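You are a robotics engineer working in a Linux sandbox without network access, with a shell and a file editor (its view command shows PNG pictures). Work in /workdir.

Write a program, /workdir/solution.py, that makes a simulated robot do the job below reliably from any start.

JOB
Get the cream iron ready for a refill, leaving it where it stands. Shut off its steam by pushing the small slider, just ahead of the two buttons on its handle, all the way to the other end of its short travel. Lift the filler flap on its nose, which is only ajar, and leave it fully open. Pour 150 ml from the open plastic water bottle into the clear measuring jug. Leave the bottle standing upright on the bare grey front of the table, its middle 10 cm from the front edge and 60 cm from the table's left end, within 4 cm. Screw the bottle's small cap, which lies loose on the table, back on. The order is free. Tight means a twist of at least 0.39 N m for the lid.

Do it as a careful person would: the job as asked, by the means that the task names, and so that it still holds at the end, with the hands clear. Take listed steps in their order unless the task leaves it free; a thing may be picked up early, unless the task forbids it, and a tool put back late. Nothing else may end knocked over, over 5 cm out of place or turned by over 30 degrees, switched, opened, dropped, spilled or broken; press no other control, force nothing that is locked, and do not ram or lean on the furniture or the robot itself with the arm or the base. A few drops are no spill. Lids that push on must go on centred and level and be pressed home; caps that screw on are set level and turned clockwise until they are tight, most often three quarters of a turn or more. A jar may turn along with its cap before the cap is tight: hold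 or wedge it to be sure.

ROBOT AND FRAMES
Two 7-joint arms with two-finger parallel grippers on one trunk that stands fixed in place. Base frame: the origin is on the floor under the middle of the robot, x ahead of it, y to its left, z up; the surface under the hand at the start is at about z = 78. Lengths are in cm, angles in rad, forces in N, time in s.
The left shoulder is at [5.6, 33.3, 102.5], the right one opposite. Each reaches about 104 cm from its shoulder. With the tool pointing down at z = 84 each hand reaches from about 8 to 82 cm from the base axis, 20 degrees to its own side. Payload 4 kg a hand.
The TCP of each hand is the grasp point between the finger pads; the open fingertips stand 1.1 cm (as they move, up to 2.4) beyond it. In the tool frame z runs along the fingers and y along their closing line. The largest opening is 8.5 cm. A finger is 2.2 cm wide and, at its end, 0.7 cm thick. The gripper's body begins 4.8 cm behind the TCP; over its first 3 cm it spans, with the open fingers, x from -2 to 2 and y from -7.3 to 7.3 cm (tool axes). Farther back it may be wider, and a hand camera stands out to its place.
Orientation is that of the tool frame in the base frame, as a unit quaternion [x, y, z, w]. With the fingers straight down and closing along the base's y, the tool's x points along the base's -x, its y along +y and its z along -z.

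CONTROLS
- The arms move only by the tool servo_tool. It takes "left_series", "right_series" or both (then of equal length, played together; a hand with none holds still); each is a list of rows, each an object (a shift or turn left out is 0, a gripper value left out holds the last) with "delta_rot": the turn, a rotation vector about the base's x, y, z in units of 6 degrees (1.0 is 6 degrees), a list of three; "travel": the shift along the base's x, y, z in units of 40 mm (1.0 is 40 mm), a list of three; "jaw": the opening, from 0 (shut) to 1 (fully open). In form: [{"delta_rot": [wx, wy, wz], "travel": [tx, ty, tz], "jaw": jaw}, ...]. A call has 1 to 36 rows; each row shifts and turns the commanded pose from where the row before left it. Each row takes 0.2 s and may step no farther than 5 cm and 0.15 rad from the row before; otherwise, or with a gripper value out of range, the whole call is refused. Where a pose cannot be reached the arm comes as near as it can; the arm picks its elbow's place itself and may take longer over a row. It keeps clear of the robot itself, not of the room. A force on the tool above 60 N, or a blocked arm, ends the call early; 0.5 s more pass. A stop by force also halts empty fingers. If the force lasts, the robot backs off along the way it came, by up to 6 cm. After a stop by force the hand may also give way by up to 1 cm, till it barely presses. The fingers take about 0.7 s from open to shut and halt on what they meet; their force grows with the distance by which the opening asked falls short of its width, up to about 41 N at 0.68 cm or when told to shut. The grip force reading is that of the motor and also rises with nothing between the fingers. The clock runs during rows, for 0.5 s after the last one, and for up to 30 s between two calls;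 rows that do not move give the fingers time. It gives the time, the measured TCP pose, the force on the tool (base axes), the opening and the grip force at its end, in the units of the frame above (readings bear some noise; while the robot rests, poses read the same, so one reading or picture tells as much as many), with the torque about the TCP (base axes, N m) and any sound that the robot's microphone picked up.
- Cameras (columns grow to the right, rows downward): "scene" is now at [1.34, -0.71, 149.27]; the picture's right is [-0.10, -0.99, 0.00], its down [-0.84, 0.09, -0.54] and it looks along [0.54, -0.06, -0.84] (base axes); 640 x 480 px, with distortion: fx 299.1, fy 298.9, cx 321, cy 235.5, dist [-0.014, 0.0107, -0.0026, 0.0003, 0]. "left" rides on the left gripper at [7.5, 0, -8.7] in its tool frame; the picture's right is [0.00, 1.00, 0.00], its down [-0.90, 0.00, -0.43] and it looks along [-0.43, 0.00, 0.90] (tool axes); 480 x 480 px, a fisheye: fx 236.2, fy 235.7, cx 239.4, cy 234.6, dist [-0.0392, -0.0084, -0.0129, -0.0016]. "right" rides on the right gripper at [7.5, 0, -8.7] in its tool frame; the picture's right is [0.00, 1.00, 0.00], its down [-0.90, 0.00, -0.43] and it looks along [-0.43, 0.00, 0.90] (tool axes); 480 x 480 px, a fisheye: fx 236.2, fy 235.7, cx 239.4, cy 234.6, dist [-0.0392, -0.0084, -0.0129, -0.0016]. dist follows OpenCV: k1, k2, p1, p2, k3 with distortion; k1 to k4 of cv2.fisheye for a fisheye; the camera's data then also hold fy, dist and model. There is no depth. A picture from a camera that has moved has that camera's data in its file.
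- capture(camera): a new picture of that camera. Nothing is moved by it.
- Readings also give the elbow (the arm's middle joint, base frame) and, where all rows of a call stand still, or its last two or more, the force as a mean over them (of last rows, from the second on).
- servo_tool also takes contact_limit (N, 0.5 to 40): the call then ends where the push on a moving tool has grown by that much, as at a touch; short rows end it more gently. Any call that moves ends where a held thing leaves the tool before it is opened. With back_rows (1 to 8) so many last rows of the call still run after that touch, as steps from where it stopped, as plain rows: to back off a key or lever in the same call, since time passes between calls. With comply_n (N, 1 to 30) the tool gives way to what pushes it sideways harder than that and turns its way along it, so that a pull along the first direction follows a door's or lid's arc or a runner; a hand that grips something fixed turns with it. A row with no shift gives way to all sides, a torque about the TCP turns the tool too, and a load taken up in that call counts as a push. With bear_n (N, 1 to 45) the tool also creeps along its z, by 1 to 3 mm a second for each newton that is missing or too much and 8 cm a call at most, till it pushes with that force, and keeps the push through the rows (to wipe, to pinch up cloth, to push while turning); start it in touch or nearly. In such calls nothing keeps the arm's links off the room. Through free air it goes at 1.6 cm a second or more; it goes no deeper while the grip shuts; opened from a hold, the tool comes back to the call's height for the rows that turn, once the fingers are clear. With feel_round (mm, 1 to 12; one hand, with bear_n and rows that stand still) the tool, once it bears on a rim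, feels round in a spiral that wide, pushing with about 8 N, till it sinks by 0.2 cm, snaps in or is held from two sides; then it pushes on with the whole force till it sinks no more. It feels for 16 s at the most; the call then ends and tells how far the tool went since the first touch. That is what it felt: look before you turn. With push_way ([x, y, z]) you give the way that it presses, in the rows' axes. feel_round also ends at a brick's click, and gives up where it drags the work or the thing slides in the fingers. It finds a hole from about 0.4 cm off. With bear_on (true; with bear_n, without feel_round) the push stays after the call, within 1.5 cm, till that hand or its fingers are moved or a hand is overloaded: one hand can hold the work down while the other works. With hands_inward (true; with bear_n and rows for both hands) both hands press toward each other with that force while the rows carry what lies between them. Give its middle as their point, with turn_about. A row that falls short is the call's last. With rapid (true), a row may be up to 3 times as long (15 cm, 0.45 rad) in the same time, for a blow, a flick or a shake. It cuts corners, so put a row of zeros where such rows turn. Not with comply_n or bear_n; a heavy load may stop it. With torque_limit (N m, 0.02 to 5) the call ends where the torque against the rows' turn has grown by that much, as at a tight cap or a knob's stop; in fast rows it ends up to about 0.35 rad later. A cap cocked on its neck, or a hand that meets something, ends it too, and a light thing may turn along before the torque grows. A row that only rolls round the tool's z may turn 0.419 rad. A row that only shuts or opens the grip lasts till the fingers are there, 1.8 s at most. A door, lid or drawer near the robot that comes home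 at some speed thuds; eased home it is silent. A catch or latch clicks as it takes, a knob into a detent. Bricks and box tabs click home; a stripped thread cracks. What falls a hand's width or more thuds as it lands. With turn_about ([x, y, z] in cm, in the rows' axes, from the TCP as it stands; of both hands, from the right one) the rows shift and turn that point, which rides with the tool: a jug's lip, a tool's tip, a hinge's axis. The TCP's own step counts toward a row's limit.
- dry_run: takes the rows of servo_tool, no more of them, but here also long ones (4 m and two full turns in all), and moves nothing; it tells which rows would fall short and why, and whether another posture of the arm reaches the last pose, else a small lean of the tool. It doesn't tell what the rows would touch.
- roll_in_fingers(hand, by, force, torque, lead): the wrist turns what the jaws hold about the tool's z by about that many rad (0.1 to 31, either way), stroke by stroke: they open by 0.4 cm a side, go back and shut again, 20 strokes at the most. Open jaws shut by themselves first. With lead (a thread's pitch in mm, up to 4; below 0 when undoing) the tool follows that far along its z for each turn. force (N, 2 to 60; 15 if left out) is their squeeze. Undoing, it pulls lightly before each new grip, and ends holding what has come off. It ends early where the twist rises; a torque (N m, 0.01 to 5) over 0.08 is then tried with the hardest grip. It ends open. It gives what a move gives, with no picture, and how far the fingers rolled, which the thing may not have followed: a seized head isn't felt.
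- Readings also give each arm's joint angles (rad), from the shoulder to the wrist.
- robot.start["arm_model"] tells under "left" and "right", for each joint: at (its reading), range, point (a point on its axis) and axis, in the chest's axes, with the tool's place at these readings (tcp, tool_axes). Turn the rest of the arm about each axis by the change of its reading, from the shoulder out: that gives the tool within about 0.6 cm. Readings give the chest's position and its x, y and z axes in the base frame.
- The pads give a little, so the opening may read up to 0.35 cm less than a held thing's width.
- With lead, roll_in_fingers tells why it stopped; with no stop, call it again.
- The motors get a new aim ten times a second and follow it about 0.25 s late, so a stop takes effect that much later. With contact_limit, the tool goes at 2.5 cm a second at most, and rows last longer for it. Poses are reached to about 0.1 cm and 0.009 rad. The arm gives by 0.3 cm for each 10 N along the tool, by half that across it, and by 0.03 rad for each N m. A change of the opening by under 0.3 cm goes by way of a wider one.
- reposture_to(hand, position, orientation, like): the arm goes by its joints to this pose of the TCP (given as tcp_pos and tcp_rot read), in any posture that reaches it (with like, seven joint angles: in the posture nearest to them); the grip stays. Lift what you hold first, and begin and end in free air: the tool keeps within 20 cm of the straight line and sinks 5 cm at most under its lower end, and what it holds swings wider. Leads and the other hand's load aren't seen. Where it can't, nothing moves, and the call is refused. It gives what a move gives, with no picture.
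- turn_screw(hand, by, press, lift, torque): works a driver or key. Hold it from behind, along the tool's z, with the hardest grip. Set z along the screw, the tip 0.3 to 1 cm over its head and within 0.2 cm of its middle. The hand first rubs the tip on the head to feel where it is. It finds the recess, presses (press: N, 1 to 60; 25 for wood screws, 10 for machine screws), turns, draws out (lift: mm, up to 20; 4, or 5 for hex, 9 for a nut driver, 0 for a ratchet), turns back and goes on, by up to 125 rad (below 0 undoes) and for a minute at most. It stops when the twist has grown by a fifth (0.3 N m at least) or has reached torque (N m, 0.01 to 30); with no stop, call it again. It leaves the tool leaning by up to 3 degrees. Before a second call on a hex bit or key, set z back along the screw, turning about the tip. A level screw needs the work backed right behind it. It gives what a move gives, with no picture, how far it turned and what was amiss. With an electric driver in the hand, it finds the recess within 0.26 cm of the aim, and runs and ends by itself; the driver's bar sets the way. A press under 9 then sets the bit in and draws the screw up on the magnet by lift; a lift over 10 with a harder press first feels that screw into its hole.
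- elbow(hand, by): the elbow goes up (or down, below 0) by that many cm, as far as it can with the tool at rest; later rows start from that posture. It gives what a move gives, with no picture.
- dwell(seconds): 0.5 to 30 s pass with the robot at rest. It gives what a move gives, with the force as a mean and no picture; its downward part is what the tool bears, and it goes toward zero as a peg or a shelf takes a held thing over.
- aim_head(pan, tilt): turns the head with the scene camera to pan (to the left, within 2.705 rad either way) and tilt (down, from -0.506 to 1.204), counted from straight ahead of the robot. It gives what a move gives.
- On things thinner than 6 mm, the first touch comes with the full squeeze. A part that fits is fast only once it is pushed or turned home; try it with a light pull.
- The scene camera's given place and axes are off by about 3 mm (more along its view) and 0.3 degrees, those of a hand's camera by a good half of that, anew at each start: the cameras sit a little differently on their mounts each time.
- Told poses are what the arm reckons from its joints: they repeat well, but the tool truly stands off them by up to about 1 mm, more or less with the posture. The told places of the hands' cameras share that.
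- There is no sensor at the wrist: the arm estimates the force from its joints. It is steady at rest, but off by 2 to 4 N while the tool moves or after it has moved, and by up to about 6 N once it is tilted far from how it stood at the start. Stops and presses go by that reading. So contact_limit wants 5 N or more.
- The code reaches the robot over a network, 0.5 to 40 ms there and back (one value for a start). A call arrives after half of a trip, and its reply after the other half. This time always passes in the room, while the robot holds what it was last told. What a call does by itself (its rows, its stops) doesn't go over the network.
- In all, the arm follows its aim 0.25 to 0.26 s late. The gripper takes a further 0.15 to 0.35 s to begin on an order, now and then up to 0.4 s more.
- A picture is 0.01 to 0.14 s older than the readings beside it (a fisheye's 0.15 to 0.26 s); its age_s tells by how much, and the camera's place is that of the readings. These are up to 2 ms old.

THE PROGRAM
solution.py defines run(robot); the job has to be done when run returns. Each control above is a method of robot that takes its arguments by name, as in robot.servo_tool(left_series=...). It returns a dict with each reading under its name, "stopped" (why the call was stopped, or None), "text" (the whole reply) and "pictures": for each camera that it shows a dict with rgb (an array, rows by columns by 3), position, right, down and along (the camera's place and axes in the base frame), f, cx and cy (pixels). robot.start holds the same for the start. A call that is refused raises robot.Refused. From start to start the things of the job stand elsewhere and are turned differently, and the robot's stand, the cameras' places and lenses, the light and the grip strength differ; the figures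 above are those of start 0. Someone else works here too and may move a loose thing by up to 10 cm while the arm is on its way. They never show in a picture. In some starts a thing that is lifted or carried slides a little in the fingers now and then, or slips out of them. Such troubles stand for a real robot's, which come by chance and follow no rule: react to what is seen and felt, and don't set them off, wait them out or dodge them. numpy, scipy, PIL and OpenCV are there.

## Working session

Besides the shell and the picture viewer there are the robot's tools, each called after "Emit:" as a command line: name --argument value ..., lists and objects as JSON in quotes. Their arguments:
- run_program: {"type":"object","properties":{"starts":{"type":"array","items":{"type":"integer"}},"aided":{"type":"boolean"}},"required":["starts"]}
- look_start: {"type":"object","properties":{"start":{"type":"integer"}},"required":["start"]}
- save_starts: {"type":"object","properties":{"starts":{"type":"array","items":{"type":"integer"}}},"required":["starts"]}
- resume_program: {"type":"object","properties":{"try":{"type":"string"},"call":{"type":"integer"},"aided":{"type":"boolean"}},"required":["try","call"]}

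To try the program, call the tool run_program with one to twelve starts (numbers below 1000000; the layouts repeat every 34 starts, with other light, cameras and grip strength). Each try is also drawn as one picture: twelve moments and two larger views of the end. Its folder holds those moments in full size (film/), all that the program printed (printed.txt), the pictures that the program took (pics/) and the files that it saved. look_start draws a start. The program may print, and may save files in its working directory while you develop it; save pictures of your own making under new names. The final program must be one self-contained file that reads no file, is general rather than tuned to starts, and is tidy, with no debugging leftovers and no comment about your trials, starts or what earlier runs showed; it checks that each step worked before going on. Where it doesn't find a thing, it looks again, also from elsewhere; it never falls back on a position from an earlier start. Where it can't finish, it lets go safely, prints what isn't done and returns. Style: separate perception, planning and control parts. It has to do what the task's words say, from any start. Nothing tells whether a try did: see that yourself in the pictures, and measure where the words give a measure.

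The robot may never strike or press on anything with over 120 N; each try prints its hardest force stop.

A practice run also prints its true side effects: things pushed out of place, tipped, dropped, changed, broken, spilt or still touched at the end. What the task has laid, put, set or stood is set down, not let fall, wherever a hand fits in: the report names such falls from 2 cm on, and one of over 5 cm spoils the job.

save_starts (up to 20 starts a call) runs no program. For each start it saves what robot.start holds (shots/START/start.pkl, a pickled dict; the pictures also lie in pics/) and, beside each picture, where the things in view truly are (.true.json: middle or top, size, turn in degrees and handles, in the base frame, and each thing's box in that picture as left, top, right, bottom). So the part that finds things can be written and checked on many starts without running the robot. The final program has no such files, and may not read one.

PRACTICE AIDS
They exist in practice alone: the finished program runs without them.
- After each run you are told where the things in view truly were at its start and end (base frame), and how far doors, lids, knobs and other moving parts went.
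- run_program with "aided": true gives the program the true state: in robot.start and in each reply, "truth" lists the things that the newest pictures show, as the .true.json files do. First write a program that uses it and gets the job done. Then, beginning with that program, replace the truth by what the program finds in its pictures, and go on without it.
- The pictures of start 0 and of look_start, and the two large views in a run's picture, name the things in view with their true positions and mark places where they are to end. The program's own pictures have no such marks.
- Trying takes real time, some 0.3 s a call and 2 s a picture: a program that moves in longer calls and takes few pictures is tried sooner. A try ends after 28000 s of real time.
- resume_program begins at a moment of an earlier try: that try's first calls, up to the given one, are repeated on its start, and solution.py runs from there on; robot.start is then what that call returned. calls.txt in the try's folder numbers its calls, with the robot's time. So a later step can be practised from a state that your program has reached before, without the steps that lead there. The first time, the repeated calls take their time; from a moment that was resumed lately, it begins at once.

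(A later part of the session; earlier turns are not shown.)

View /workdir/tmp/a.png

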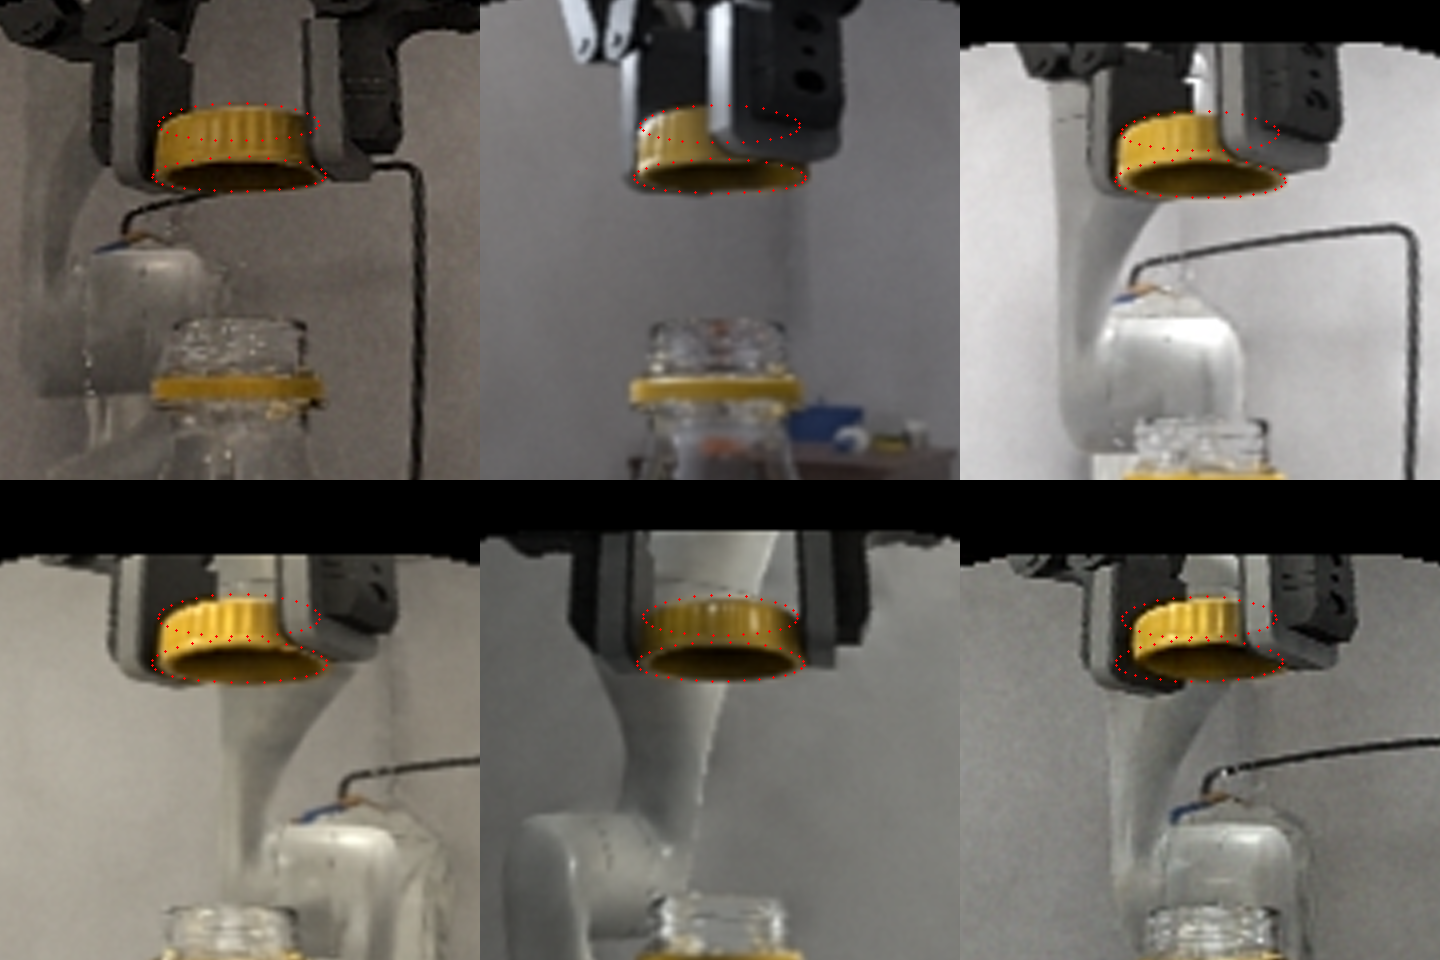

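```bash
cd /workdir && wc -l src/*.py exp/dev.py && cat src/f_job.py
```

```text
  100 src/a_head.py
  472 src/b_perception.py
  278 src/c_plan.py
  261 src/d_routes.py
   96 src/e_control.py
  557 src/f_job.py
   77 exp/dev.py
 1841 total


class Eyes:
    """The cameras, with the true places of those on the hands."""

    def __init__(self, control):
        self.control = control
        self.mounts = dict.fromkeys(HANDS)

    def look(self, camera):
        picture = self.control.picture(camera)
        if camera not in HANDS:
            return View(picture)
        tcp, tool = self.control.pose(camera)
        if self.mounts[camera] is None and self.control.opening(camera) > 8.4:
            self.mounts[camera] = find_mount(View(picture), tcp, tool)
        return View(picture, None if self.mounts[camera] is None else tcp + tool @ self.mounts[camera])

    def look_all(self):
        return [self.look(camera) for camera in ("scene",) + HANDS]

    def held_bottle(self, hand):
        """How the bottle sits in the hand, and the hand's view as if the bottle stood upright at the origin."""
        view, frame, grip = self.look(hand), Grip.nominal().frame, GRIP_HEIGHT * UP
        tcp, tool = self.control.pose(hand)
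        view = view.carried(frame @ tool.T, tcp, grip)
        found = find_held_bottle(view, grip)
        if found is None:
            raise StepFailed("the bottle is not seen between the fingers")
        foot, axis = found
        righting = rotation(vec(0, -np.arctan2(axis[0], axis[2]), 0))
        return Grip((foot - grip) @ frame, righting @ frame), view.carried(righting, foot, np.zeros(3))

    def held_cap(self, hand):
        """The cap's foot in the frame of a hand that points down, and the hand's view."""
        view = self.look(hand)
        tcp, tool = self.control.pose(hand)
        foot = find_drum(view, CAP_RADIUS, CAP_HEIGHT, tcp - CAP_DROP * UP, [1.0, 1.0, 0.6])
        if foot is None or abs(self.control.opening(hand) - 2 * CAP_RADIUS) > 0.4:
            raise StepFailed("the cap does not sit level between the fingers")
        return (foot - tcp) @ tool, view


class Mover:
    """Plans in the known scene and takes the arms to the plans' beginnings."""

    def __init__(self, control, scene):
        self.control, self.scene, self.rng = control, scene, np.random.default_rng(0)

    def body(self, hand, posture):
        centres, radii = self.control.arms[hand].spheres(posture[None])
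        return balls(centres[0], radii + 0.5)

    def planner(self, hand, more=()):
        arms, other = self.control.arms, OTHER[hand]
        robot = [("robot", self.body(other, self.control.posture(other))),
                 ("robot", cylinder(arms[other].shoulder, 7, 110)), ("robot", cylinder(arms[hand].shoulder, 5.5, 92))]
        return Planner(arms[hand], self.scene.obstacles() + robot + list(more), self.scene.clutter(), self.control.posture(hand), self.rng)

    def best(self, routes, hint=None, from_here=False):
        """The best plan of those for some (hand, route) pairs, or None."""
        for count in (500, 1500):
            plans = [self.planner(hand).search(route, self.control.pose(hand) if from_here else None, hint, count) for hand, route in routes]
            if any(plans):
                return min(filter(None, plans), key=lambda plan: plan.cost)
        return None

    def onward(self, hand, route, hint=None):
        """A plan from where the hand stands."""
        plan = self.best([(hand, route)], hint, from_here=True)
        if plan is None:
            raise StepFailed(f"there is no clear route on for the {hand} hand")
        return plan

    def begin(self, plan):
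        way = plan and self.planner(plan.hand).way_to(plan.postures[0])
        if not way:
            raise StepFailed("there is no clear route to the work")
        self.control.swing(plan.hand, way)
        return plan

    def follow(self, hand, legs, **options):
        for leg in legs:
            pos, rot = self.control.pose(hand)
            if norm(leg.pos - pos) > 0.1 or norm(turn_between(rot, leg.rot)) > 0.01:
                self.control.move(hand, leg.pos, leg.rot, **options)

    def park(self, hand):
        """Takes an empty hand out of the clutter and to its place at the side."""
        if norm(self.control.pose(hand)[0] - PARK[hand]) > 3:
            if self.planner(hand).headroom(self.control.posture(hand)[None])[0] < 0:
                self.follow(hand, self.onward(hand, [withdraw_stage(self.control.opening(hand))]).parts[0], speed=8)
            self.begin(self.best([(hand, [park_stage(hand)])]))
        if self.control.opening(hand) < 8.3:
            self.control.set_jaw(hand, 8.5)


# ======================================================================================
# The job
# ======================================================================================

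class Job:
    ATTEMPTS = 4
    HEAD_TILT = 0.95

    def __init__(self, robot):
        self.control = Controller(robot)
        self.eyes = Eyes(self.control)
        self.scene = Scene()
        self.mover = Mover(self.control, self.scene)
        self.surveyed = False
        self.bottle_hand = self.cap_hand = self.grip = None
        self.first_volume = None
        self.poured = self.capped = False

    def run(self):
        steps = [("pouring the water", self.pour_water), ("standing the bottle in its place", self.place_bottle),
                 ("screwing the cap on", self.cap_bottle), ("shutting off the steam", self.shut_steam),
                 ("opening the filler flap", self.open_flap), ("leaving the bottle in its place", self.check_bottle)]
        undone = [name for name, step in steps if not self.attempt(name, step)]
        print("Not done: " + "; ".join(undone) if undone else "The job is done.")

    def attempt(self, name, step):
        for _ in range(self.ATTEMPTS):
            try:
                if not self.surveyed:
                    self.survey()
                step()
                return True
            except StepFailed as failure:
                print(f"While {name}: {failure}.")
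                self.let_go()
        return False

    def let_go(self):
        """Sets down what the hands hold and takes them away."""
        self.surveyed = False
        for action in (self.drop_cap_off, self.drop_bottle_off, lambda: self.mover.park("left"), lambda: self.mover.park("right")):
            try:
                action()
            except StepFailed as failure:
                print(f"While letting go: {failure}.")

    # ------------------------------------------------------------------------------ looking

    def vantages(self):
        """Views of the table: from the resting robot, then with the head turned, then from the hands."""
        yield self.eyes.look_all()
        for pan in (0.5, -0.5):
            self.control.call("aim_head", pan=pan, tilt=self.HEAD_TILT)
            view = self.eyes.look("scene")
            self.control.call("aim_head", pan=0.0, tilt=self.HEAD_TILT)
            yield [view]
        for hand, right in (("left", 40), ("right", 85), ("left", 65)):
            plan = self.mover.best([(hand, [look_stage(self.scene.frame().spot(22, right), 0.0)])])
            if plan:
                self.mover.begin(plan)
                view = self.eyes.look(hand)
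                self.mover.park(hand)
                yield [view]

    def survey(self):
        """Finds the table and the things on it afresh."""
        scene = self.scene
        self.control.call("aim_head", pan=0.0, tilt=self.HEAD_TILT)
        scene.table = scene.table or find_table(self.eyes.look_all()[:1])
        for hand in HANDS:
            self.mover.park(hand)
        scene.bottle = scene.jug = scene.handle = scene.cap = scene.iron = None
        for count, views in enumerate(self.vantages()):
            if count == 0 or scene.table is None:
                scene.table = find_table(views[:1]) or scene.table
            if scene.table is None:
                continue
            front = scene.table.front_area()
            if scene.bottle is None:
                scene.bottle = find_bottle(views, front)
            if scene.jug is None:
                self.note_jug(views, front)
            if scene.cap is None and not self.capped:
                scene.cap = find_cap(views, front)
            scene.iron = scene.iron or find_iron(views, scene.table.back_area())
            if not self.missing("bottle", "jug", "iron") and (self.capped or scene.cap is not None):
                break
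        self.surveyed = True

    def note_jug(self, views, area):
        self.scene.jug = find_jug(views, area)
        self.scene.handle = None if self.scene.jug is None else find_handle(views, self.scene.jug)

    def missing(self, *names):
        return [name for name in ("table",) + names if getattr(self.scene, name) is None]

    def need(self, *names):
        if self.missing(*names):
            raise StepFailed("not found: the " + ", the ".join(self.missing(*names)))

    @staticmethod
    def confirmed(name, found, expected, within):
        if found is None or norm(flat(found - expected)) > within:
            raise StepFailed(f"the {name} is not where it was")
        return found

    # ------------------------------------------------------------------------------- bottle

    def grasp_bottle(self, plan):
        """Closes in on the bottle, looking at it at each stop, and grips it."""
        hand, heading, scene = self.mover.begin(plan).hand, plan.choice["heading"], self.scene
        for index, speed in ((1, 15), (2, 8)):
            view = self.eyes.look(hand)
            scene.bottle = self.confirmed("bottle", find_bottle([view], (scene.bottle, (12, 12))), scene.bottle, 2.0)
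            self.mover.follow(hand, [fetch_legs(scene.bottle, heading)[index]], speed=speed)
        self.confirmed("bottle", find_ring(self.eyes.look(hand), scene.bottle + RING_HEIGHT * UP, [1.5, 1.5, 0.3]), scene.bottle, 1.0)
        self.bottle_hand, self.grip = hand, Grip.nominal()
        if abs(self.control.set_jaw(hand, 0) - 2 * BOTTLE_RADIUS) > 0.8:
            raise StepFailed("the grip missed the bottle")
        self.check_grip()

    def check_grip(self):
        """Measures the grip anew; gives the view of the bottle in its own axes."""
        self.grip, view = self.eyes.held_bottle(self.bottle_hand)
        return view

    def bottle_stand(self):
        return self.grip.stand(*self.control.pose(self.bottle_hand))

    def hold_upright(self, height):
        """Rights the held bottle where it is, with its foot that high above the table."""
        foot, heading = self.bottle_stand()
        self.mover.follow(self.bottle_hand, [self.grip.leg(hovering(foot, TABLE_TOP + height), heading)], speed=5)

    def carry(self, legs):
        """Follows legs with the upright bottle, and makes up for its sliding in the fingers."""
        planned = self.grip
        for leg in legs:
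            self.mover.follow(self.bottle_hand, [self.grip.leg(*planned.stand(leg.pos, leg.rot))], speed=14)
            self.check_grip()

    def take_bottle(self, *stages):
        """Grips and lifts the bottle in a way that suits the stages to come; gives the plan, or None if there is none."""
        self.need("bottle", "jug", "iron")
        route = [fetch_stage(self.scene.bottle)] + [stage(self.scene, Grip.nominal()) for stage in stages]
        plan = self.mover.best([(hand, route) for hand in HANDS])
        if plan:
            self.grasp_bottle(plan)
            self.hold_upright(CARRY)
            self.check_grip()
        return plan

    def set_bottle_down(self):
        hand = self.bottle_hand
        self.hold_upright(0.7)
        for _ in range(3):
            height = self.bottle_stand()[0][2] - TABLE_TOP
            if height < 0.3 and self.control.creep(hand, -(height + 0.5) * UP, 6) or height < -0.4:
                break
            self.control.creep(hand, -(height - 0.2) * UP, 6)
        self.release_bottle()

    def release_bottle(self):
        self.scene.bottle = hovering(self.bottle_stand()[0], TABLE_TOP)
        self.control.set_jaw(self.bottle_hand, 8.5)
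        self.bottle_hand = None

    def leave_bottle(self, hand):
        """Backs the open hand off and sees that the bottle stands."""
        legs = fetch_legs(self.scene.bottle, heading_of(self.control.pose(hand)[1][:, 2]))
        self.mover.follow(hand, legs[1:2], speed=8)
        view = self.eyes.look(hand)
        self.scene.bottle = self.confirmed("bottle", find_bottle([view], (self.scene.bottle, (12, 12))), self.scene.bottle, 1.5)
        self.mover.follow(hand, legs[:1])
        return view

    def stand_bottle(self, hint=None):
        """Carries the held bottle to the goal and leaves it there."""
        hand = self.bottle_hand
        self.carry(self.mover.onward(hand, [stand_stage(self.scene, self.grip)], hint).parts[0][:3])
        self.set_bottle_down()
        self.leave_bottle(hand)
        self.mover.park(hand)

    def drop_bottle_off(self):
        """Stands a held bottle on the table where it is."""
        hand = self.bottle_hand
        if hand is None:
            return
        if self.control.opening(hand) < 2 * BOTTLE_RADIUS - 0.8:
            self.release_bottle()
        else:
            self.set_bottle_down()

    def at_goal(self):
        return norm(self.scene.bottle - self.scene.goal()) < 2.9

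    def move_bottle(self):
        plan = self.take_bottle(stand_stage)
        if plan is None:
            raise StepFailed("no arm can take the bottle")
        self.stand_bottle(plan.choice)

    def place_bottle(self):
        self.need("bottle")
        if not self.at_goal():
            self.move_bottle()
            if not self.at_goal():
                raise StepFailed("the bottle stands off its place")

    def check_bottle(self):
        self.survey()
        self.place_bottle()

    # -------------------------------------------------------------------------------- water

    def pour_water(self):
        if self.poured:
            return
        plan = self.take_bottle(pour_stage, stand_stage)
        if plan is None:
            self.move_bottle()
            plan = self.take_bottle(pour_stage, stand_stage)
        if plan is None:
            raise StepFailed("no arm can bring the bottle over the jug")
        volume = self.measure_water()
        self.first_volume = self.first_volume or volume
        target, lag = self.first_volume - POUR_VOLUME, 0.0
        plan = self.approach_jug(plan.choice)
        for _ in range(7):
            if volume - target < POUR_SLACK:
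                break
            if self.jug_moved():
                plan = self.approach_jug(plan.choice)
            aim = target - 0.7 * lag
            self.tip_bottle(plan.choice["way"], tilt_keeping(aim))
            volume = self.measure_water()
            lag = volume - aim
        else:
            raise StepFailed("too little water has run")
        self.poured = True
        print(f"Poured about {self.first_volume - volume:.0f} ml.")
        self.stand_bottle(plan.choice)

    def measure_water(self):
        """The volume in the held bottle, once two looks agree on it."""
        last = None
        for _ in range(6):
            self.hold_upright(CARRY)
            self.control.wait(1.0)
            level = find_level(self.check_grip(), np.zeros(3), 5.0, 17.0)
            if level is not None and last is not None and abs(level - last) < 0.11:
                return volume_below((level + last) / 2)
            last = level
        raise StepFailed("the water's level cannot be made out")

    def jug_moved(self):
        last = self.scene.jug
        views = self.eyes.look_all()
        found = find_jug(views, (last, (13, 13)))
        if found is None:
            raise StepFailed("the jug is not seen")
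        if norm(found - last) > 1.3:
            self.note_jug(views, (found, (2, 2)))
        return self.scene.jug is not last

    def approach_jug(self, hint):
        self.jug_moved()
        for _ in range(3):
            route = [pour_stage(self.scene, self.grip), stand_stage(self.scene, self.grip)]
            plan = self.mover.onward(self.bottle_hand, route, hint)
            for leg in plan.parts[0][1:3]:
                self.carry([leg])
                if self.jug_moved():
                    break
            else:
                return plan
        raise StepFailed("the jug does not stay in its place")

    def tip_bottle(self, way, tilt):
        """Tilts the bottle over the jug for a while, and rights it beside the jug again."""
        hand = self.bottle_hand
        foot, heading = self.bottle_stand()

        def tilted(angle):
            return tilted_leg(self.grip, self.scene.jug, heading, heading + way, angle)
        try:
            self.mover.follow(hand, [tilted(READY_TILT)], speed=10)
            self.check_grip()
            self.mover.follow(hand, [tilted(READY_TILT), tilted(tilt)], speed=3, turn_speed=0.15)
            self.control.wait(POUR_TIME)
        finally:
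            if self.control.opening(hand) > 2 * BOTTLE_RADIUS - 0.8:
                self.mover.follow(hand, [tilted(READY_TILT)], speed=8)
                self.control.wait(1.0)
                self.mover.follow(hand, [self.grip.leg(foot, heading)], speed=10)

    # ---------------------------------------------------------------------------------- cap

    def plan_capping(self):
        """Plans for the hand that holds the bottle and for the one that brings the cap."""
        scene, found = self.scene, []
        for holder in HANDS:
            hold = self.mover.planner(holder).search([fetch_stage(scene.bottle)])
            if hold:
                planner = self.mover.planner(OTHER[holder], [("holder", self.mover.body(holder, hold.postures[-1]))])
                bring = planner.search([pick_stage(scene.cap, planner.arm.shoulder), screw_stage(scene.bottle)])
                found += [(hold, bring)] if bring else []
        if not found:
            raise StepFailed("the arms cannot hold the bottle and reach its neck")
        return min(found, key=lambda plans: plans[0].cost + plans[1].cost)

    def pick_cap(self, plan):
        hand, scene = self.mover.begin(plan).hand, self.scene
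        rot = downward(plan.choice["heading"])
        for height, opening in ((9.0, 8.5), (CAP_DROP + 3.0, 5.0), (CAP_DROP, 5.0)):
            found = find_cap([self.eyes.look(hand)], (scene.cap, (12, 12) if height > CAP_DROP else (2, 2)))
            scene.cap = self.confirmed("cap", found, scene.cap, 3.0 if height > CAP_DROP else 0.8)
            if abs(self.control.opening(hand) - opening) > 0.5:
                self.control.set_jaw(hand, opening)
            self.control.move(hand, scene.cap + height * UP, rot, speed=2 * height)
        self.cap_hand = hand
        self.control.set_jaw(hand, 0)
        self.control.move(hand, scene.cap + (CAP_DROP + 1.5) * UP, speed=5)
        self.eyes.held_cap(hand)

    def drop_cap_off(self):
        """Lays a held cap back where it was taken."""
        hand, self.cap_hand = self.cap_hand, None
        if hand is None or self.control.opening(hand) < 1.0:
            return
        over = TABLE_TOP + BOTTLE_HEIGHT + CAP_DROP + 5.5
        pos = self.control.pose(hand)[0]
        if norm(flat(pos - self.scene.cap)) > 2:
            self.control.move(hand, hovering(pos, over))
            if self.bottle_hand:
                holder = self.bottle_hand
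                self.release_bottle()
                self.mover.park(holder)
            self.control.move(hand, hovering(self.scene.cap, over))
        self.control.move(hand, self.scene.cap + (CAP_DROP + 0.8) * UP)
        self.control.creep(hand, -1.0 * UP, 6)
        self.control.set_jaw(hand, 5.0)

    def seat_cap(self):
        """Sets the held cap onto the neck of the held bottle, until it sinks."""
        hand, rot = self.cap_hand, downward(heading_of(self.control.pose(self.cap_hand)[1][:, 0]))
        for _ in range(3):
            self.check_grip()
            foot = self.bottle_stand()[0]
            rim = foot + BOTTLE_HEIGHT * UP
            self.control.move(hand, rim + (CAP_DROP + 4.0) * UP, rot, speed=6)
            offset, view = self.eyes.held_cap(hand)
            ring = find_drum(view, RING_RADIUS, RING_WIDTH, foot + (RING_HEIGHT - RING_WIDTH / 2) * UP, [0.5, 0.5, 0])
            rim = rim if ring is None else hovering(ring, rim[2])
            self.control.move(hand, rim + 0.4 * UP - rot @ offset, rot, speed=4)
            self.control.call("servo_tool", **{hand + "_series": [{}] * 3}, bear_n=8, feel_round=5)
            if (self.control.pose(hand)[0] + rot @ offset)[2] < rim[2] - 0.35:
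                return
            self.control.move(hand, self.control.pose(hand)[0] + 2 * UP, speed=4)
        raise StepFailed("the cap does not go onto the neck")

    def tighten_cap(self):
        hand, self.cap_hand = self.cap_hand, None
        rows = [{"delta_rot": [0, 0, -CAP_TURN / deg(6) / 10]}] * 10
        self.control.call("servo_tool", **{hand + "_series": rows}, bear_n=8, torque_limit=0.3)
        for _ in range(3):
            stopped = self.control.call("roll_in_fingers", hand=hand, by=8.0, force=20, torque=1.5 * TIGHT, lead=2.7)["stopped"]
            if stopped:
                break
        if not stopped or "torque" not in stopped:
            raise StepFailed(f"the cap did not come tight ({stopped})")

    def cap_bottle(self):
        if self.capped:
            return
        self.need("bottle", "cap", "jug", "iron")
        hold, bring = self.plan_capping()
        self.pick_cap(bring)
        self.mover.follow(bring.hand, bring.parts[0][-1:] + bring.parts[1][:2])
        self.eyes.held_cap(bring.hand)
        self.grasp_bottle(self.mover.best([(hold.hand, [fetch_stage(self.scene.bottle)])], hold.choice))
        self.hold_upright(0.0)
        self.seat_cap()
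        self.tighten_cap()
        self.control.move(bring.hand, self.control.pose(bring.hand)[0] + 7 * UP, speed=8)
        self.release_bottle()
        self.leave_bottle(hold.hand)
        self.capped, self.scene.cap = True, None
        for hand in (hold.hand, bring.hand):
            self.mover.park(hand)

    # --------------------------------------------------------------------------------- iron

    def inspect_iron(self):
        """Finds the iron's nose closely, from above its handle; gives the hand, its pitch and its view."""
        self.need("iron")
        plan = self.mover.begin(self.mover.best([(hand, [slider_stage(self.scene.iron)]) for hand in HANDS]))
        pitch = plan.choice["pitch"]
        for index, reach in ((0, 4.0), (1, 1.0)):
            self.mover.follow(plan.hand, [slider_legs(self.scene.iron, pitch, 0)[index]])
            view = self.look_at_nose(plan.hand, reach)
        return plan.hand, pitch, view

    def look_at_nose(self, hand, reach):
        view = self.eyes.look(hand)
        iron = find_nose([view], self.scene.iron, reach) or find_nose([view], self.scene.iron, reach, BUTTONS)
        if iron is None:
            raise StepFailed("the iron's nose is not where it was")
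        self.scene.iron = iron
        return view

    def shut_steam(self):
        hand, pitch, view = self.inspect_iron()
        for push in (0.9, 1.05, 1.2, None):
            travel = slider_travel(view, self.scene.iron)
            if travel is not None and travel > SLIDER_TRAVEL - 0.1:
                break
            if push is None:
                raise StepFailed("the slider is not seen at its front end")
            _, look, over, behind, pushed = slider_legs(self.scene.iron, pitch, push)
            self.control.set_jaw(hand, 0)
            self.mover.follow(hand, [over], speed=8)
            self.mover.follow(hand, [behind], speed=3)
            self.control.creep(hand, pushed.pos - behind.pos, 12)
            self.control.move(hand, self.control.pose(hand)[0] + 3 * UP - 0.5 * unit(pushed.pos - behind.pos), speed=4)
            self.mover.follow(hand, [look], speed=8)
            self.control.set_jaw(hand, 8.5)
            view = self.look_at_nose(hand, 1.0)
        self.mover.follow(hand, slider_legs(self.scene.iron, pitch, 0)[:1])
        self.mover.park(hand)

    def open_flap(self):
        if not self.scene.iron or not self.scene.iron.exact:
            hand, pitch, _ = self.inspect_iron()
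            self.mover.follow(hand, slider_legs(self.scene.iron, pitch, 0)[:1])
            self.mover.park(hand)
        iron = self.scene.iron
        plan = self.mover.begin(self.mover.best([(hand, [flap_stage(iron, side)]) for hand in HANDS for side in (1, -1)]))
        hand, legs = plan.hand, plan.parts[0]
        side = np.sign((legs[1].pos - iron.origin) @ iron.way(vec(0, 1, 0)))
        self.mover.follow(hand, legs[1:2])
        for last in (51, 55, None):
            slope = flap_slope(self.eyes.look(hand), iron)
            if slope is not None and slope > FLAP_OPEN - deg(3) and last != 51:
                break
            if slope is None or last is None:
                raise StepFailed("the flap is not seen open")
            legs = flap_legs(iron, side, plan.choice["pitch"], plan.choice["aside"], last)
            self.control.set_jaw(hand, 0)
            self.mover.follow(hand, legs[2:3], speed=8)
            self.mover.follow(hand, legs[3:-1], speed=4)
            self.mover.follow(hand, legs[-1:], speed=8)
            self.control.set_jaw(hand, 8.5)
        self.mover.follow(hand, legs[:1])
        self.mover.park(hand)


def run(robot):
    Job(robot).run()
```

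```bash
cd /workdir && cat src/a_head.py src/e_control.py exp/dev.py tmp/p.py mk.sh
```

```text
"""Gets the iron ready for a refill: pours the water, stands and caps the bottle,
shuts the steam slider and opens the filler flap.

Lengths are in cm and angles in rad, in the robot's base frame unless noted.
The parts are: geometry helpers, perception, planning, control, and the job itself.
"""
import copy
from dataclasses import dataclass, replace

import cv2
import numpy as np
from scipy.spatial.transform import Rotation

deg = np.radians
UP = np.array([0.0, 0.0, 1.0])
ROUND = np.linspace(0, 2 * np.pi, 32, endpoint=False)
HANDS = ("left", "right")
OTHER = {"left": "right", "right": "left"}

# What the job asks for.
POUR_VOLUME = 150.0
GOAL_FROM_FRONT, GOAL_FROM_LEFT = 10.0, 60.0
TIGHT = 0.39

# The things' measures. Heights count from a thing's foot.
TABLE_TOP, TABLE_LENGTH, TABLE_DEPTH = 78.0, 130.0, 89.0
BOTTLE_RADIUS, BOTTLE_HEIGHT, LABEL = 3.2, 21.3, (6.1, 11.08)
BOTTLE_INSIDE = np.array([(0.3, 3.05), (13.0, 3.05), (14.0, 2.9), (16.0, 2.25), (18.5, 1.2), (19.0, 1.08), (21.3, 1.08)])
RING_RADIUS, RING_HEIGHT, RING_WIDTH = 1.57, 19.95, 0.39    # the yellow ring on the bottle's neck
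GRIP_HEIGHT = 10.5
CAP_RADIUS, CAP_HEIGHT = 1.6, 1.3
JUG_BASE, JUG_RIM = (4.9, 0.5), (6.0, 14.5)  # radius and height


class StepFailed(Exception):
    """A step could not be done, or its check came out wrong."""


# ======================================================================================
# Geometry helpers (all of them take stacks of values as well as single ones)
# ======================================================================================

def vec(*parts):
    return np.stack(np.broadcast_arrays(*parts), axis=-1).astype(float)


def norm(v):
    return np.linalg.norm(v, axis=-1)


def unit(v):
    return v / np.maximum(norm(v), 1e-9)[..., None]


def scaled(amount, v):
    return np.asarray(amount, float)[..., None] * v


def flat(v):
    return v * np.array([1.0, 1.0, 0.0])


def bearing(angle):
    return vec(np.cos(angle), np.sin(angle), 0.0)


def heading_of(v):
    return np.arctan2(v[..., 1], v[..., 0])


def wrap(angle):
    return (angle + np.pi) % (2 * np.pi) - np.pi


def rotation(rotvec):
    return Rotation.from_rotvec(np.array(rotvec, float)).as_matrix()


def turn_between(start, end):
    return Rotation.from_matrix(end @ np.swapaxes(start, -1, -2)).as_rotvec()


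def apply(rot, v):
    return (rot @ np.asarray(v, float)[..., None])[..., 0]


def tool_frame(heading, pitch, roll=0.0):
    """Fingers toward `heading`, `pitch` below level; at roll 0 the camera is on top."""
    along = scaled(np.cos(pitch), bearing(heading)) - scaled(np.sin(pitch), UP)
    top = scaled(np.sin(pitch), bearing(heading)) + scaled(np.cos(pitch), UP)
    return np.stack([top, np.cross(along, top), along], axis=-1) @ rotation(scaled(roll, UP))


def circle(centre, radius, angles):
    return np.asarray(centre)[..., None, :] + radius * bearing(angles)



def inner_radius(height):
    return np.interp(height, *BOTTLE_INSIDE.T)

# ======================================================================================
# Control: moves, grips and pictures
# ======================================================================================

class Controller:
    """The robot's calls, with its newest readings."""

    ROW_TIME, MOST_ROWS = 0.2, 36

    def __init__(self, robot):
        self.robot = robot
        self.readings = dict(robot.start)
        self.settled = True
        chest = np.array(self.readings["chest position"]), np.array(self.readings["chest axes"])
        self.arms = {hand: ArmModel(hand, robot.start["arm_model"][hand], *chest) for hand in HANDS}

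    def call(self, name, **arguments):
        reply = getattr(self.robot, name)(**arguments)
        self.readings.update(reply)
        self.settled = name in ("dwell", "capture")
        return reply

    def pose(self, hand):
        return (np.array(self.readings[hand + "_tcp_pos"]),
                Rotation.from_quat(self.readings[hand + "_tcp_rot"]).as_matrix())

    def posture(self, hand):
        return np.array(self.readings[hand + "_joint angles"])

    def opening(self, hand):
        return self.readings[hand + "_grip_width"]

    def force(self, hand):
        return np.array(self.readings[hand + "_ft_force"])

    def play(self, hand, poses, **options):
        """Steps through the poses, from the first one; tells why it was stopped, if it was."""
        rows = [{"travel": ((pos - last_pos) / 4).tolist(), "delta_rot": (turn_between(last_rot, rot) / deg(6)).tolist()}
                for (last_pos, last_rot), (pos, rot) in zip(poses, poses[1:])]
        for first in range(0, len(rows), self.MOST_ROWS):
            stopped = self.call("servo_tool", **{hand + "_series": rows[first:first + self.MOST_ROWS]}, **options)["stopped"]
            if stopped:
                return stopped
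        return None

    def glide(self, hand, pos, rot=None, speed=15.0, turn_speed=0.5, **options):
        """A straight move that starts and ends gently; tells why it was stopped, if it was."""
        start_pos, start_rot = self.pose(hand)
        shift = pos - start_pos
        turn = np.zeros(3) if rot is None else turn_between(start_rot, rot)
        rows = int(max(norm(shift) / speed, norm(turn) / turn_speed) * np.pi / 2 / self.ROW_TIME) + 2
        shares = 0.5 - 0.5 * np.cos(np.linspace(0, np.pi, rows + 1))
        return self.play(hand, [(start_pos + s * shift, rotation(s * turn) @ start_rot) for s in shares], **options)

    def move(self, hand, pos, rot=None, **options):
        """A glide that has to arrive."""
        stopped = self.glide(hand, pos, rot, **options)
        now_pos, now_rot = self.pose(hand)
        if stopped or norm(now_pos - pos) > 1.0 or (rot is not None and norm(turn_between(now_rot, rot)) > 0.06):
            raise StepFailed(f"the {hand} hand did not arrive ({stopped or 'out of reach'})")

    def creep(self, hand, shift, limit, speed=1.0):
        """Goes slowly until the hand meets something; tells whether it did."""
        pos, rot = self.pose(hand)
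        rows = int(norm(shift) / speed / self.ROW_TIME) + 1
        return self.play(hand, [(pos + s * shift, rot) for s in np.linspace(0, 1, rows + 1)], contact_limit=limit) is not None

    def swing(self, hand, postures):
        """Goes by the joints through the postures, in pieces short enough to stay on that way."""
        for goal in postures:
            start = self.posture(hand)
            pieces = int(np.abs((goal - start) * [1, 1, 1, 1, 0.6, 0.6, 0.3]).max() / 0.8) + 1
            for share in np.arange(1, pieces + 1) / pieces:
                posture = start + share * (goal - start)
                pos, rot = self.arms[hand].forward(posture[None])[:2]
                try:
                    stopped = self.call("reposture_to", hand=hand, position=pos[0].tolist(), like=posture.tolist(),
                                        orientation=Rotation.from_matrix(rot[0]).as_quat().tolist())["stopped"]
                except self.robot.Refused as refusal:
                    raise StepFailed(f"the {hand} arm cannot change its posture ({refusal})") from None
                if stopped:
                    raise StepFailed(f"the {hand} arm was stopped ({stopped})")

    def set_jaw(self, hand, opening):
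        self.call("servo_tool", **{hand + "_series": [{"jaw": float(np.clip(opening / 8.5, 0, 1))}]})
        return self.opening(hand)

    def wait(self, seconds):
        self.call("dwell", seconds=seconds)


    def picture(self, camera):
        if not self.settled:
            self.wait(0.5)
        return self.call("capture", camera=camera)["pictures"][camera]


# ---- dev only
import pickle as _pk, sys as _sys, time as _tm
np.set_printoptions(precision=2, suppress=True, linewidth=200)
_D = {"n": 0, "job": None, "t0": _tm.time(), "f": None, "truth": {}}
def _log(*a):
    c = _D["job"].control if _D["job"] else None
    with open("log.txt", "a") as f:
        print(f"[{c.readings['clock'] if c else 0:6.1f} {_tm.time() - _D['t0']:5.0f}]", *a, file=f)
def _fmt(v):
    if isinstance(v, (float, np.floating)): return f"{v:.3f}"
    if isinstance(v, Iron): return f"Iron({v.origin},{np.degrees(v.heading):.1f})"
    return str(v)
_accepted = accepted
def accepted(found, score, least):
    f = _sys._getframe(1); name = f.f_code.co_name
    if name == "search_table": name = f.f_back.f_code.co_name
    _log("  ", name, _fmt(found), f"score {score:.2f}/{least}", "" if score >= least else "REJECTED")
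    return _accepted(found, score, least)
_look = Eyes.look
def _look2(self, camera):
    view = _look(self, camera); r = self.control.readings
    f = _sys._getframe(1); chain = []
    while f and len(chain) < 4: chain.append(f.f_code.co_name); f = f.f_back
    name = f"p{_D['n']:03d}_{camera}"; _D["n"] += 1
    _pk.dump({"pic": r["pictures"][camera], "st": {k: v for k, v in r.items() if k not in ("pictures", "arm_model")}, "mount": dict(self.mounts), "chain": chain}, open(name + ".pkl", "wb"))
    T = {t["name"]: t for t in r.get("truth") or []}; out = []
    for k, short in (("water bottle", "B"), ("measuring jug", "J"), ("lid", "C")):
        if k in T:
            v = (T[k]["centre"], T[k]["tilt"], T[k]["yaw"] if short == "J" else "")
            if _D["truth"].get(k) != v: out.append(f"{short}{v}")
            _D["truth"][k] = v
    for k in ("iron's steam slider", "iron's filler flap"):
        if k in T and _D["truth"].get(k) != T[k].get("now"): out.append(f"{k[7:]}={T[k].get('now')}"); _D["truth"][k] = T[k].get("now")
    _log(name, "<".join(c for c in chain if c not in ("<listcomp>", "look_all", "attempt", "run")), *out)
    return view
Eyes.look = _look2
_held = Eyes.held_bottle
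def _held2(self, hand):
    g, v = _held(self, hand); n = Grip.nominal()
    _log("   grip foot", n.frame @ g.foot, "lean", np.degrees(turn_between(g.frame, n.frame)[1]).round(2))
    return g, v
Eyes.held_bottle = _held2
_call = Controller.call
def _call2(self, name, **kw):
    r = _call(self, name, **kw)
    if name not in ("capture", "dwell", "aim_head"):
        h = kw.get("hand") or ("left" if "left_series" in kw else "right"); R = self.readings
        extra = [l for l in r["text"].split("\n") if not l.startswith(("left", "right", "chest", "head", "clock", "stopped", "truth"))]
        _log(name[:6], h[0], len(kw.get(h + "_series", [])), np.array(R[h + "_tcp_pos"]), "w", R[h + "_grip_width"], "F", np.array(R[h + "_ft_force"]), "q", np.array(R[h + "_joint angles"]).round(1), r["stopped"] or "", *[e[:150] for e in extra if e])
    return r
Controller.call = _call2
_search = Planner.search
def _search2(self, route, pose=None, hint=None, count=500):
    t = _tm.process_time(); p = _search(self, route, pose, hint, count)
    _log("PLAN", self.arm.hand, [b.__qualname__.split(".")[0] for _, b in route], count, f"{_tm.process_time() - t:.1f}s", p and (round(p.cost), {k: round(float(v), 2) for k, v in p.choice.items()}))
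    if p and len(p.postures) > 1:
        for q, l in zip(p.postures, sum(p.parts, [])): _log("       leg", l.pos.round(1), q.round(1))
    return p
Planner.search = _search2
_tip = Job.tip_bottle
def _tip2(self, way, tilt, *a):
    _log("TIP", np.degrees(tilt).round(2), "keeps", volume_kept(tilt).round(1), "way", round(way, 2), *a); return _tip(self, way, tilt, *a)
Job.tip_bottle = _tip2
_mw = Job.measure_water
def _mw2(self, *a):
    v = _mw(self, *a); _log("VOLUME", round(v, 1)); return v
Job.measure_water = _mw2
_print = print
def print(*a, **k):
    if "file" not in k: _log("PRINT", *a)
    _print(*a, **k)
def run(robot):
    job = _D["job"] = Job(robot)
    job.run()
    _log("END")
import pickle,sys,types,time,json,glob,os
from PIL import Image
m=types.ModuleType('sol'); sys.modules['sol']=m
exec(compile(''.join(open('/workdir/src/'+f).read() for f in sorted(os.listdir('/workdir/src')) if f.endswith('.py')),'all.py','exec'),m.__dict__)
globals().update({k:v for k,v in m.__dict__.items() if not k.startswith('__')})
np.set_printoptions(precision=2,suppress=True,linewidth=170)
def raw(f): return pickle.load(open(f,'rb'))
def pose(st,h): return np.array(st[h+'_tcp_pos']),Rotation.from_quat(st[h+'_tcp_rot']).as_matrix()
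_mount={}
def mount(start,h):
    if (start,h) not in _mount:
        st=raw(f'/workdir/shots/{start}/start.pkl'); _mount[start,h]=find_mount(View(st['pictures'][h]),*pose(st,h))
    return _mount[start,h]
def load(f,cal=True):
    d=raw(f); p=d['pic']; sh=None
    if p.get('model')=='fisheye' and cal:
        h=min(HANDS,key=lambda h:norm(pose(d['st'],h)[0]+pose(d['st'],h)[1]@vec(7.5,0,-8.8)-p['position']))
        e=d.get('mount',{}).get(h)
        if e is None: e=mount(int(f.split('start')[1].split('/')[0]),h)
        sh=pose(d['st'],h)[0]+pose(d['st'],h)[1]@e
    v=View(p,sh); v.st=d['st']; return v
def rect(cam,o,a,b,ra,rb,k,grid=1,lab=1,img=None):
    s=np.arange(ra[0],ra[1],1/k); t=np.arange(rb[1],rb[0],-1/k)
    uv=cam.project(o+s[None,:,None]*a+t[:,None,None]*b)
    im=np.clip(cv2.remap(cam.rgb if img is None else img,uv,None,cv2.INTER_CUBIC),0,255).astype(np.uint8); ov=im.copy()
    if grid:
        for g in np.arange(np.ceil(ra[0]/grid)*grid,ra[1],grid):
            x=int(round((g-ra[0])*k)); cv2.line(ov,(x,0),(x,len(t)),(255,0,0),1)
        for g in np.arange(np.ceil(rb[0]/grid)*grid,rb[1],grid):
            y=int(round((rb[1]-g)*k)); cv2.line(ov,(0,y),(len(s),y),(255,0,0),1)
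        im=cv2.addWeighted(im,0.75,ov,0.25,0)
        for g in np.arange(np.ceil(ra[0]/grid/lab)*grid*lab,ra[1],grid*lab): cv2.putText(im,f'{g:g}',(int((g-ra[0])*k)+1,12),0,0.4,(255,255,0),1)
        for g in np.arange(np.ceil(rb[0]/grid/lab)*grid*lab,rb[1],grid*lab): cv2.putText(im,f'{g:g}',(1,int((rb[1]-g)*k)-2),0,0.4,(255,255,0),1)
    return im
def crop(v,centre,half,k,outlines=(),pts=None,img=None):
    c=np.round(v.project(centre)).astype(int); src=np.clip(v.rgb if img is None else img,0,255).astype(np.uint8)
    if src.ndim==2: src=np.dstack([src]*3)
    M=np.array([[k,0,k*(half-c[0])],[0,k,k*(half-c[1])]],float); im=cv2.warpAffine(src,M,(int(2*half*k),)*2,flags=cv2.INTER_CUBIC)
    for o in outlines:
        for a,b in (v.project(o.reshape(-1,2,3))-c+half)*k: cv2.circle(im,tuple(np.round((a+b)/2).astype(int).tolist()),1,(255,0,0),-1)
    if pts is not None:
        for a in (v.project(pts.reshape(-1,3))-c+half)*k: cv2.circle(im,tuple(np.round(a).astype(int).tolist()),1,(0,255,0),-1)
    return im
def save(f,rows):
    R=[]
    for r in rows:
        h=max(i.shape[0] for i in r); R.append(np.hstack([np.pad(i,((0,h-i.shape[0]),(0,0),(0,0))) for i in r]))
    w=max(i.shape[1] for i in R); Image.fromarray(np.vstack([np.pad(i,((0,0),(0,w-i.shape[1]),(0,0))) for i in R])).save(f)
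def things(start): return {t['name']:t for t in json.load(open(f'/workdir/shots/{start}/pics/000_scene.true.json'))['things']}
def S_of(s):
    T=things(s); off=np.array(T['bare front of the table']['top'])-vec(37,-6,78); return vec(75.1,2.02,91.5)+off
IA=bearing(deg(25.6)); IL=np.cross(UP,IA)
def truth_of(s):
    T={}
    for c in('left','right','scene'): T.update({t['name']:t for t in json.load(open(f'/workdir/shots/{s}/pics/000_{c}.true.json'))['things']})
    off=np.array(T['bare front of the table']['top'])-vec(37,-6,78); jy=deg(T['measuring jug']['yaw']); fz=lambda n: flat(np.array(T[n]['centre']))+78*UP
    return dict(corner=vec(22,60,78)+off,bottle=fz('water bottle'),jug=fz('measuring jug')-1.5*bearing(jy),handle=jy,cap=vec(34,22,78)+off,slider=vec(75.1,2.02,91.5)+off)
def asif(v,h,tcp,tool):
    import copy; p,R=pose(v.st,h); w=copy.copy(v); w.pos=tcp+tool@((v.pos-p)@R); w.axes=tool@R.T@v.axes; return w
class R0:
    def __init__(s,st): s.start=st
def planner(c,sc,h,q,rng,extra=[]):
    o=OTHER[h]; ce,r=c.arms[o].spheres(q[o][None])
    return Planner(c.arms[h],sc.obstacles()+extra+[('other',balls(ce[0],r+0.5)),('robot',cylinder(c.arms[o].shoulder,7,110)),('own',cylinder(c.arms[h].shoulder,5.5,92))],sc.clutter(),q[h],rng)
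def setup(s,seed=0):
    c=Controller(R0(raw(f'/workdir/shots/{s}/start.pkl'))); T=truth_of(s); rng=np.random.default_rng(seed)
    sc=Scene(Table(T['corner'],0),T['bottle'],T['jug'],T['handle'],T['cap'],Iron(T['slider'],deg(25.6)))
    q={h:c.posture(h) for h in HANDS}
    for h in HANDS: q[h]=planner(c,sc,h,q,rng).search([park_stage(h)],count=150).postures[0]
    return c,sc,q,rng
def explain(P,p):
    print(round(p.cost),{k:round(float(v),1) for k,v in p.choice.items()})
    for q,l in zip(p.postures,sum(p.parts,[])):
        ce,r=P.arm.spheres(q[None],l.opening,l.load); o=[]
        for n,d in P.obstacles:
            e=0 if n in l.gone else FIRST_HAND_SPHERE if n in l.near else None
            g=(d(ce[:,:e])-r[:e])[0]
            if len(g) and g.min()<4.5: o.append(f'{n}:{g.argmin()}:{g.min():.1f}')
        print('  ',l.pos.round(0),q.round(1),'strain',P.arm.strain(q[None]).round(1),'cost',P.cost(q[None],l,0.8).round(1),*o)
#!/bin/bash
# mk.sh [extra files...] : builds solution.py
cd /workdir; cat src/*.py "$@" > solution.py; python3 -m pyflakes solution.py 2>/dev/null; python3 -c "compile(open('solution.py').read(),'solution.py','exec')"; wc -l solution.py
```

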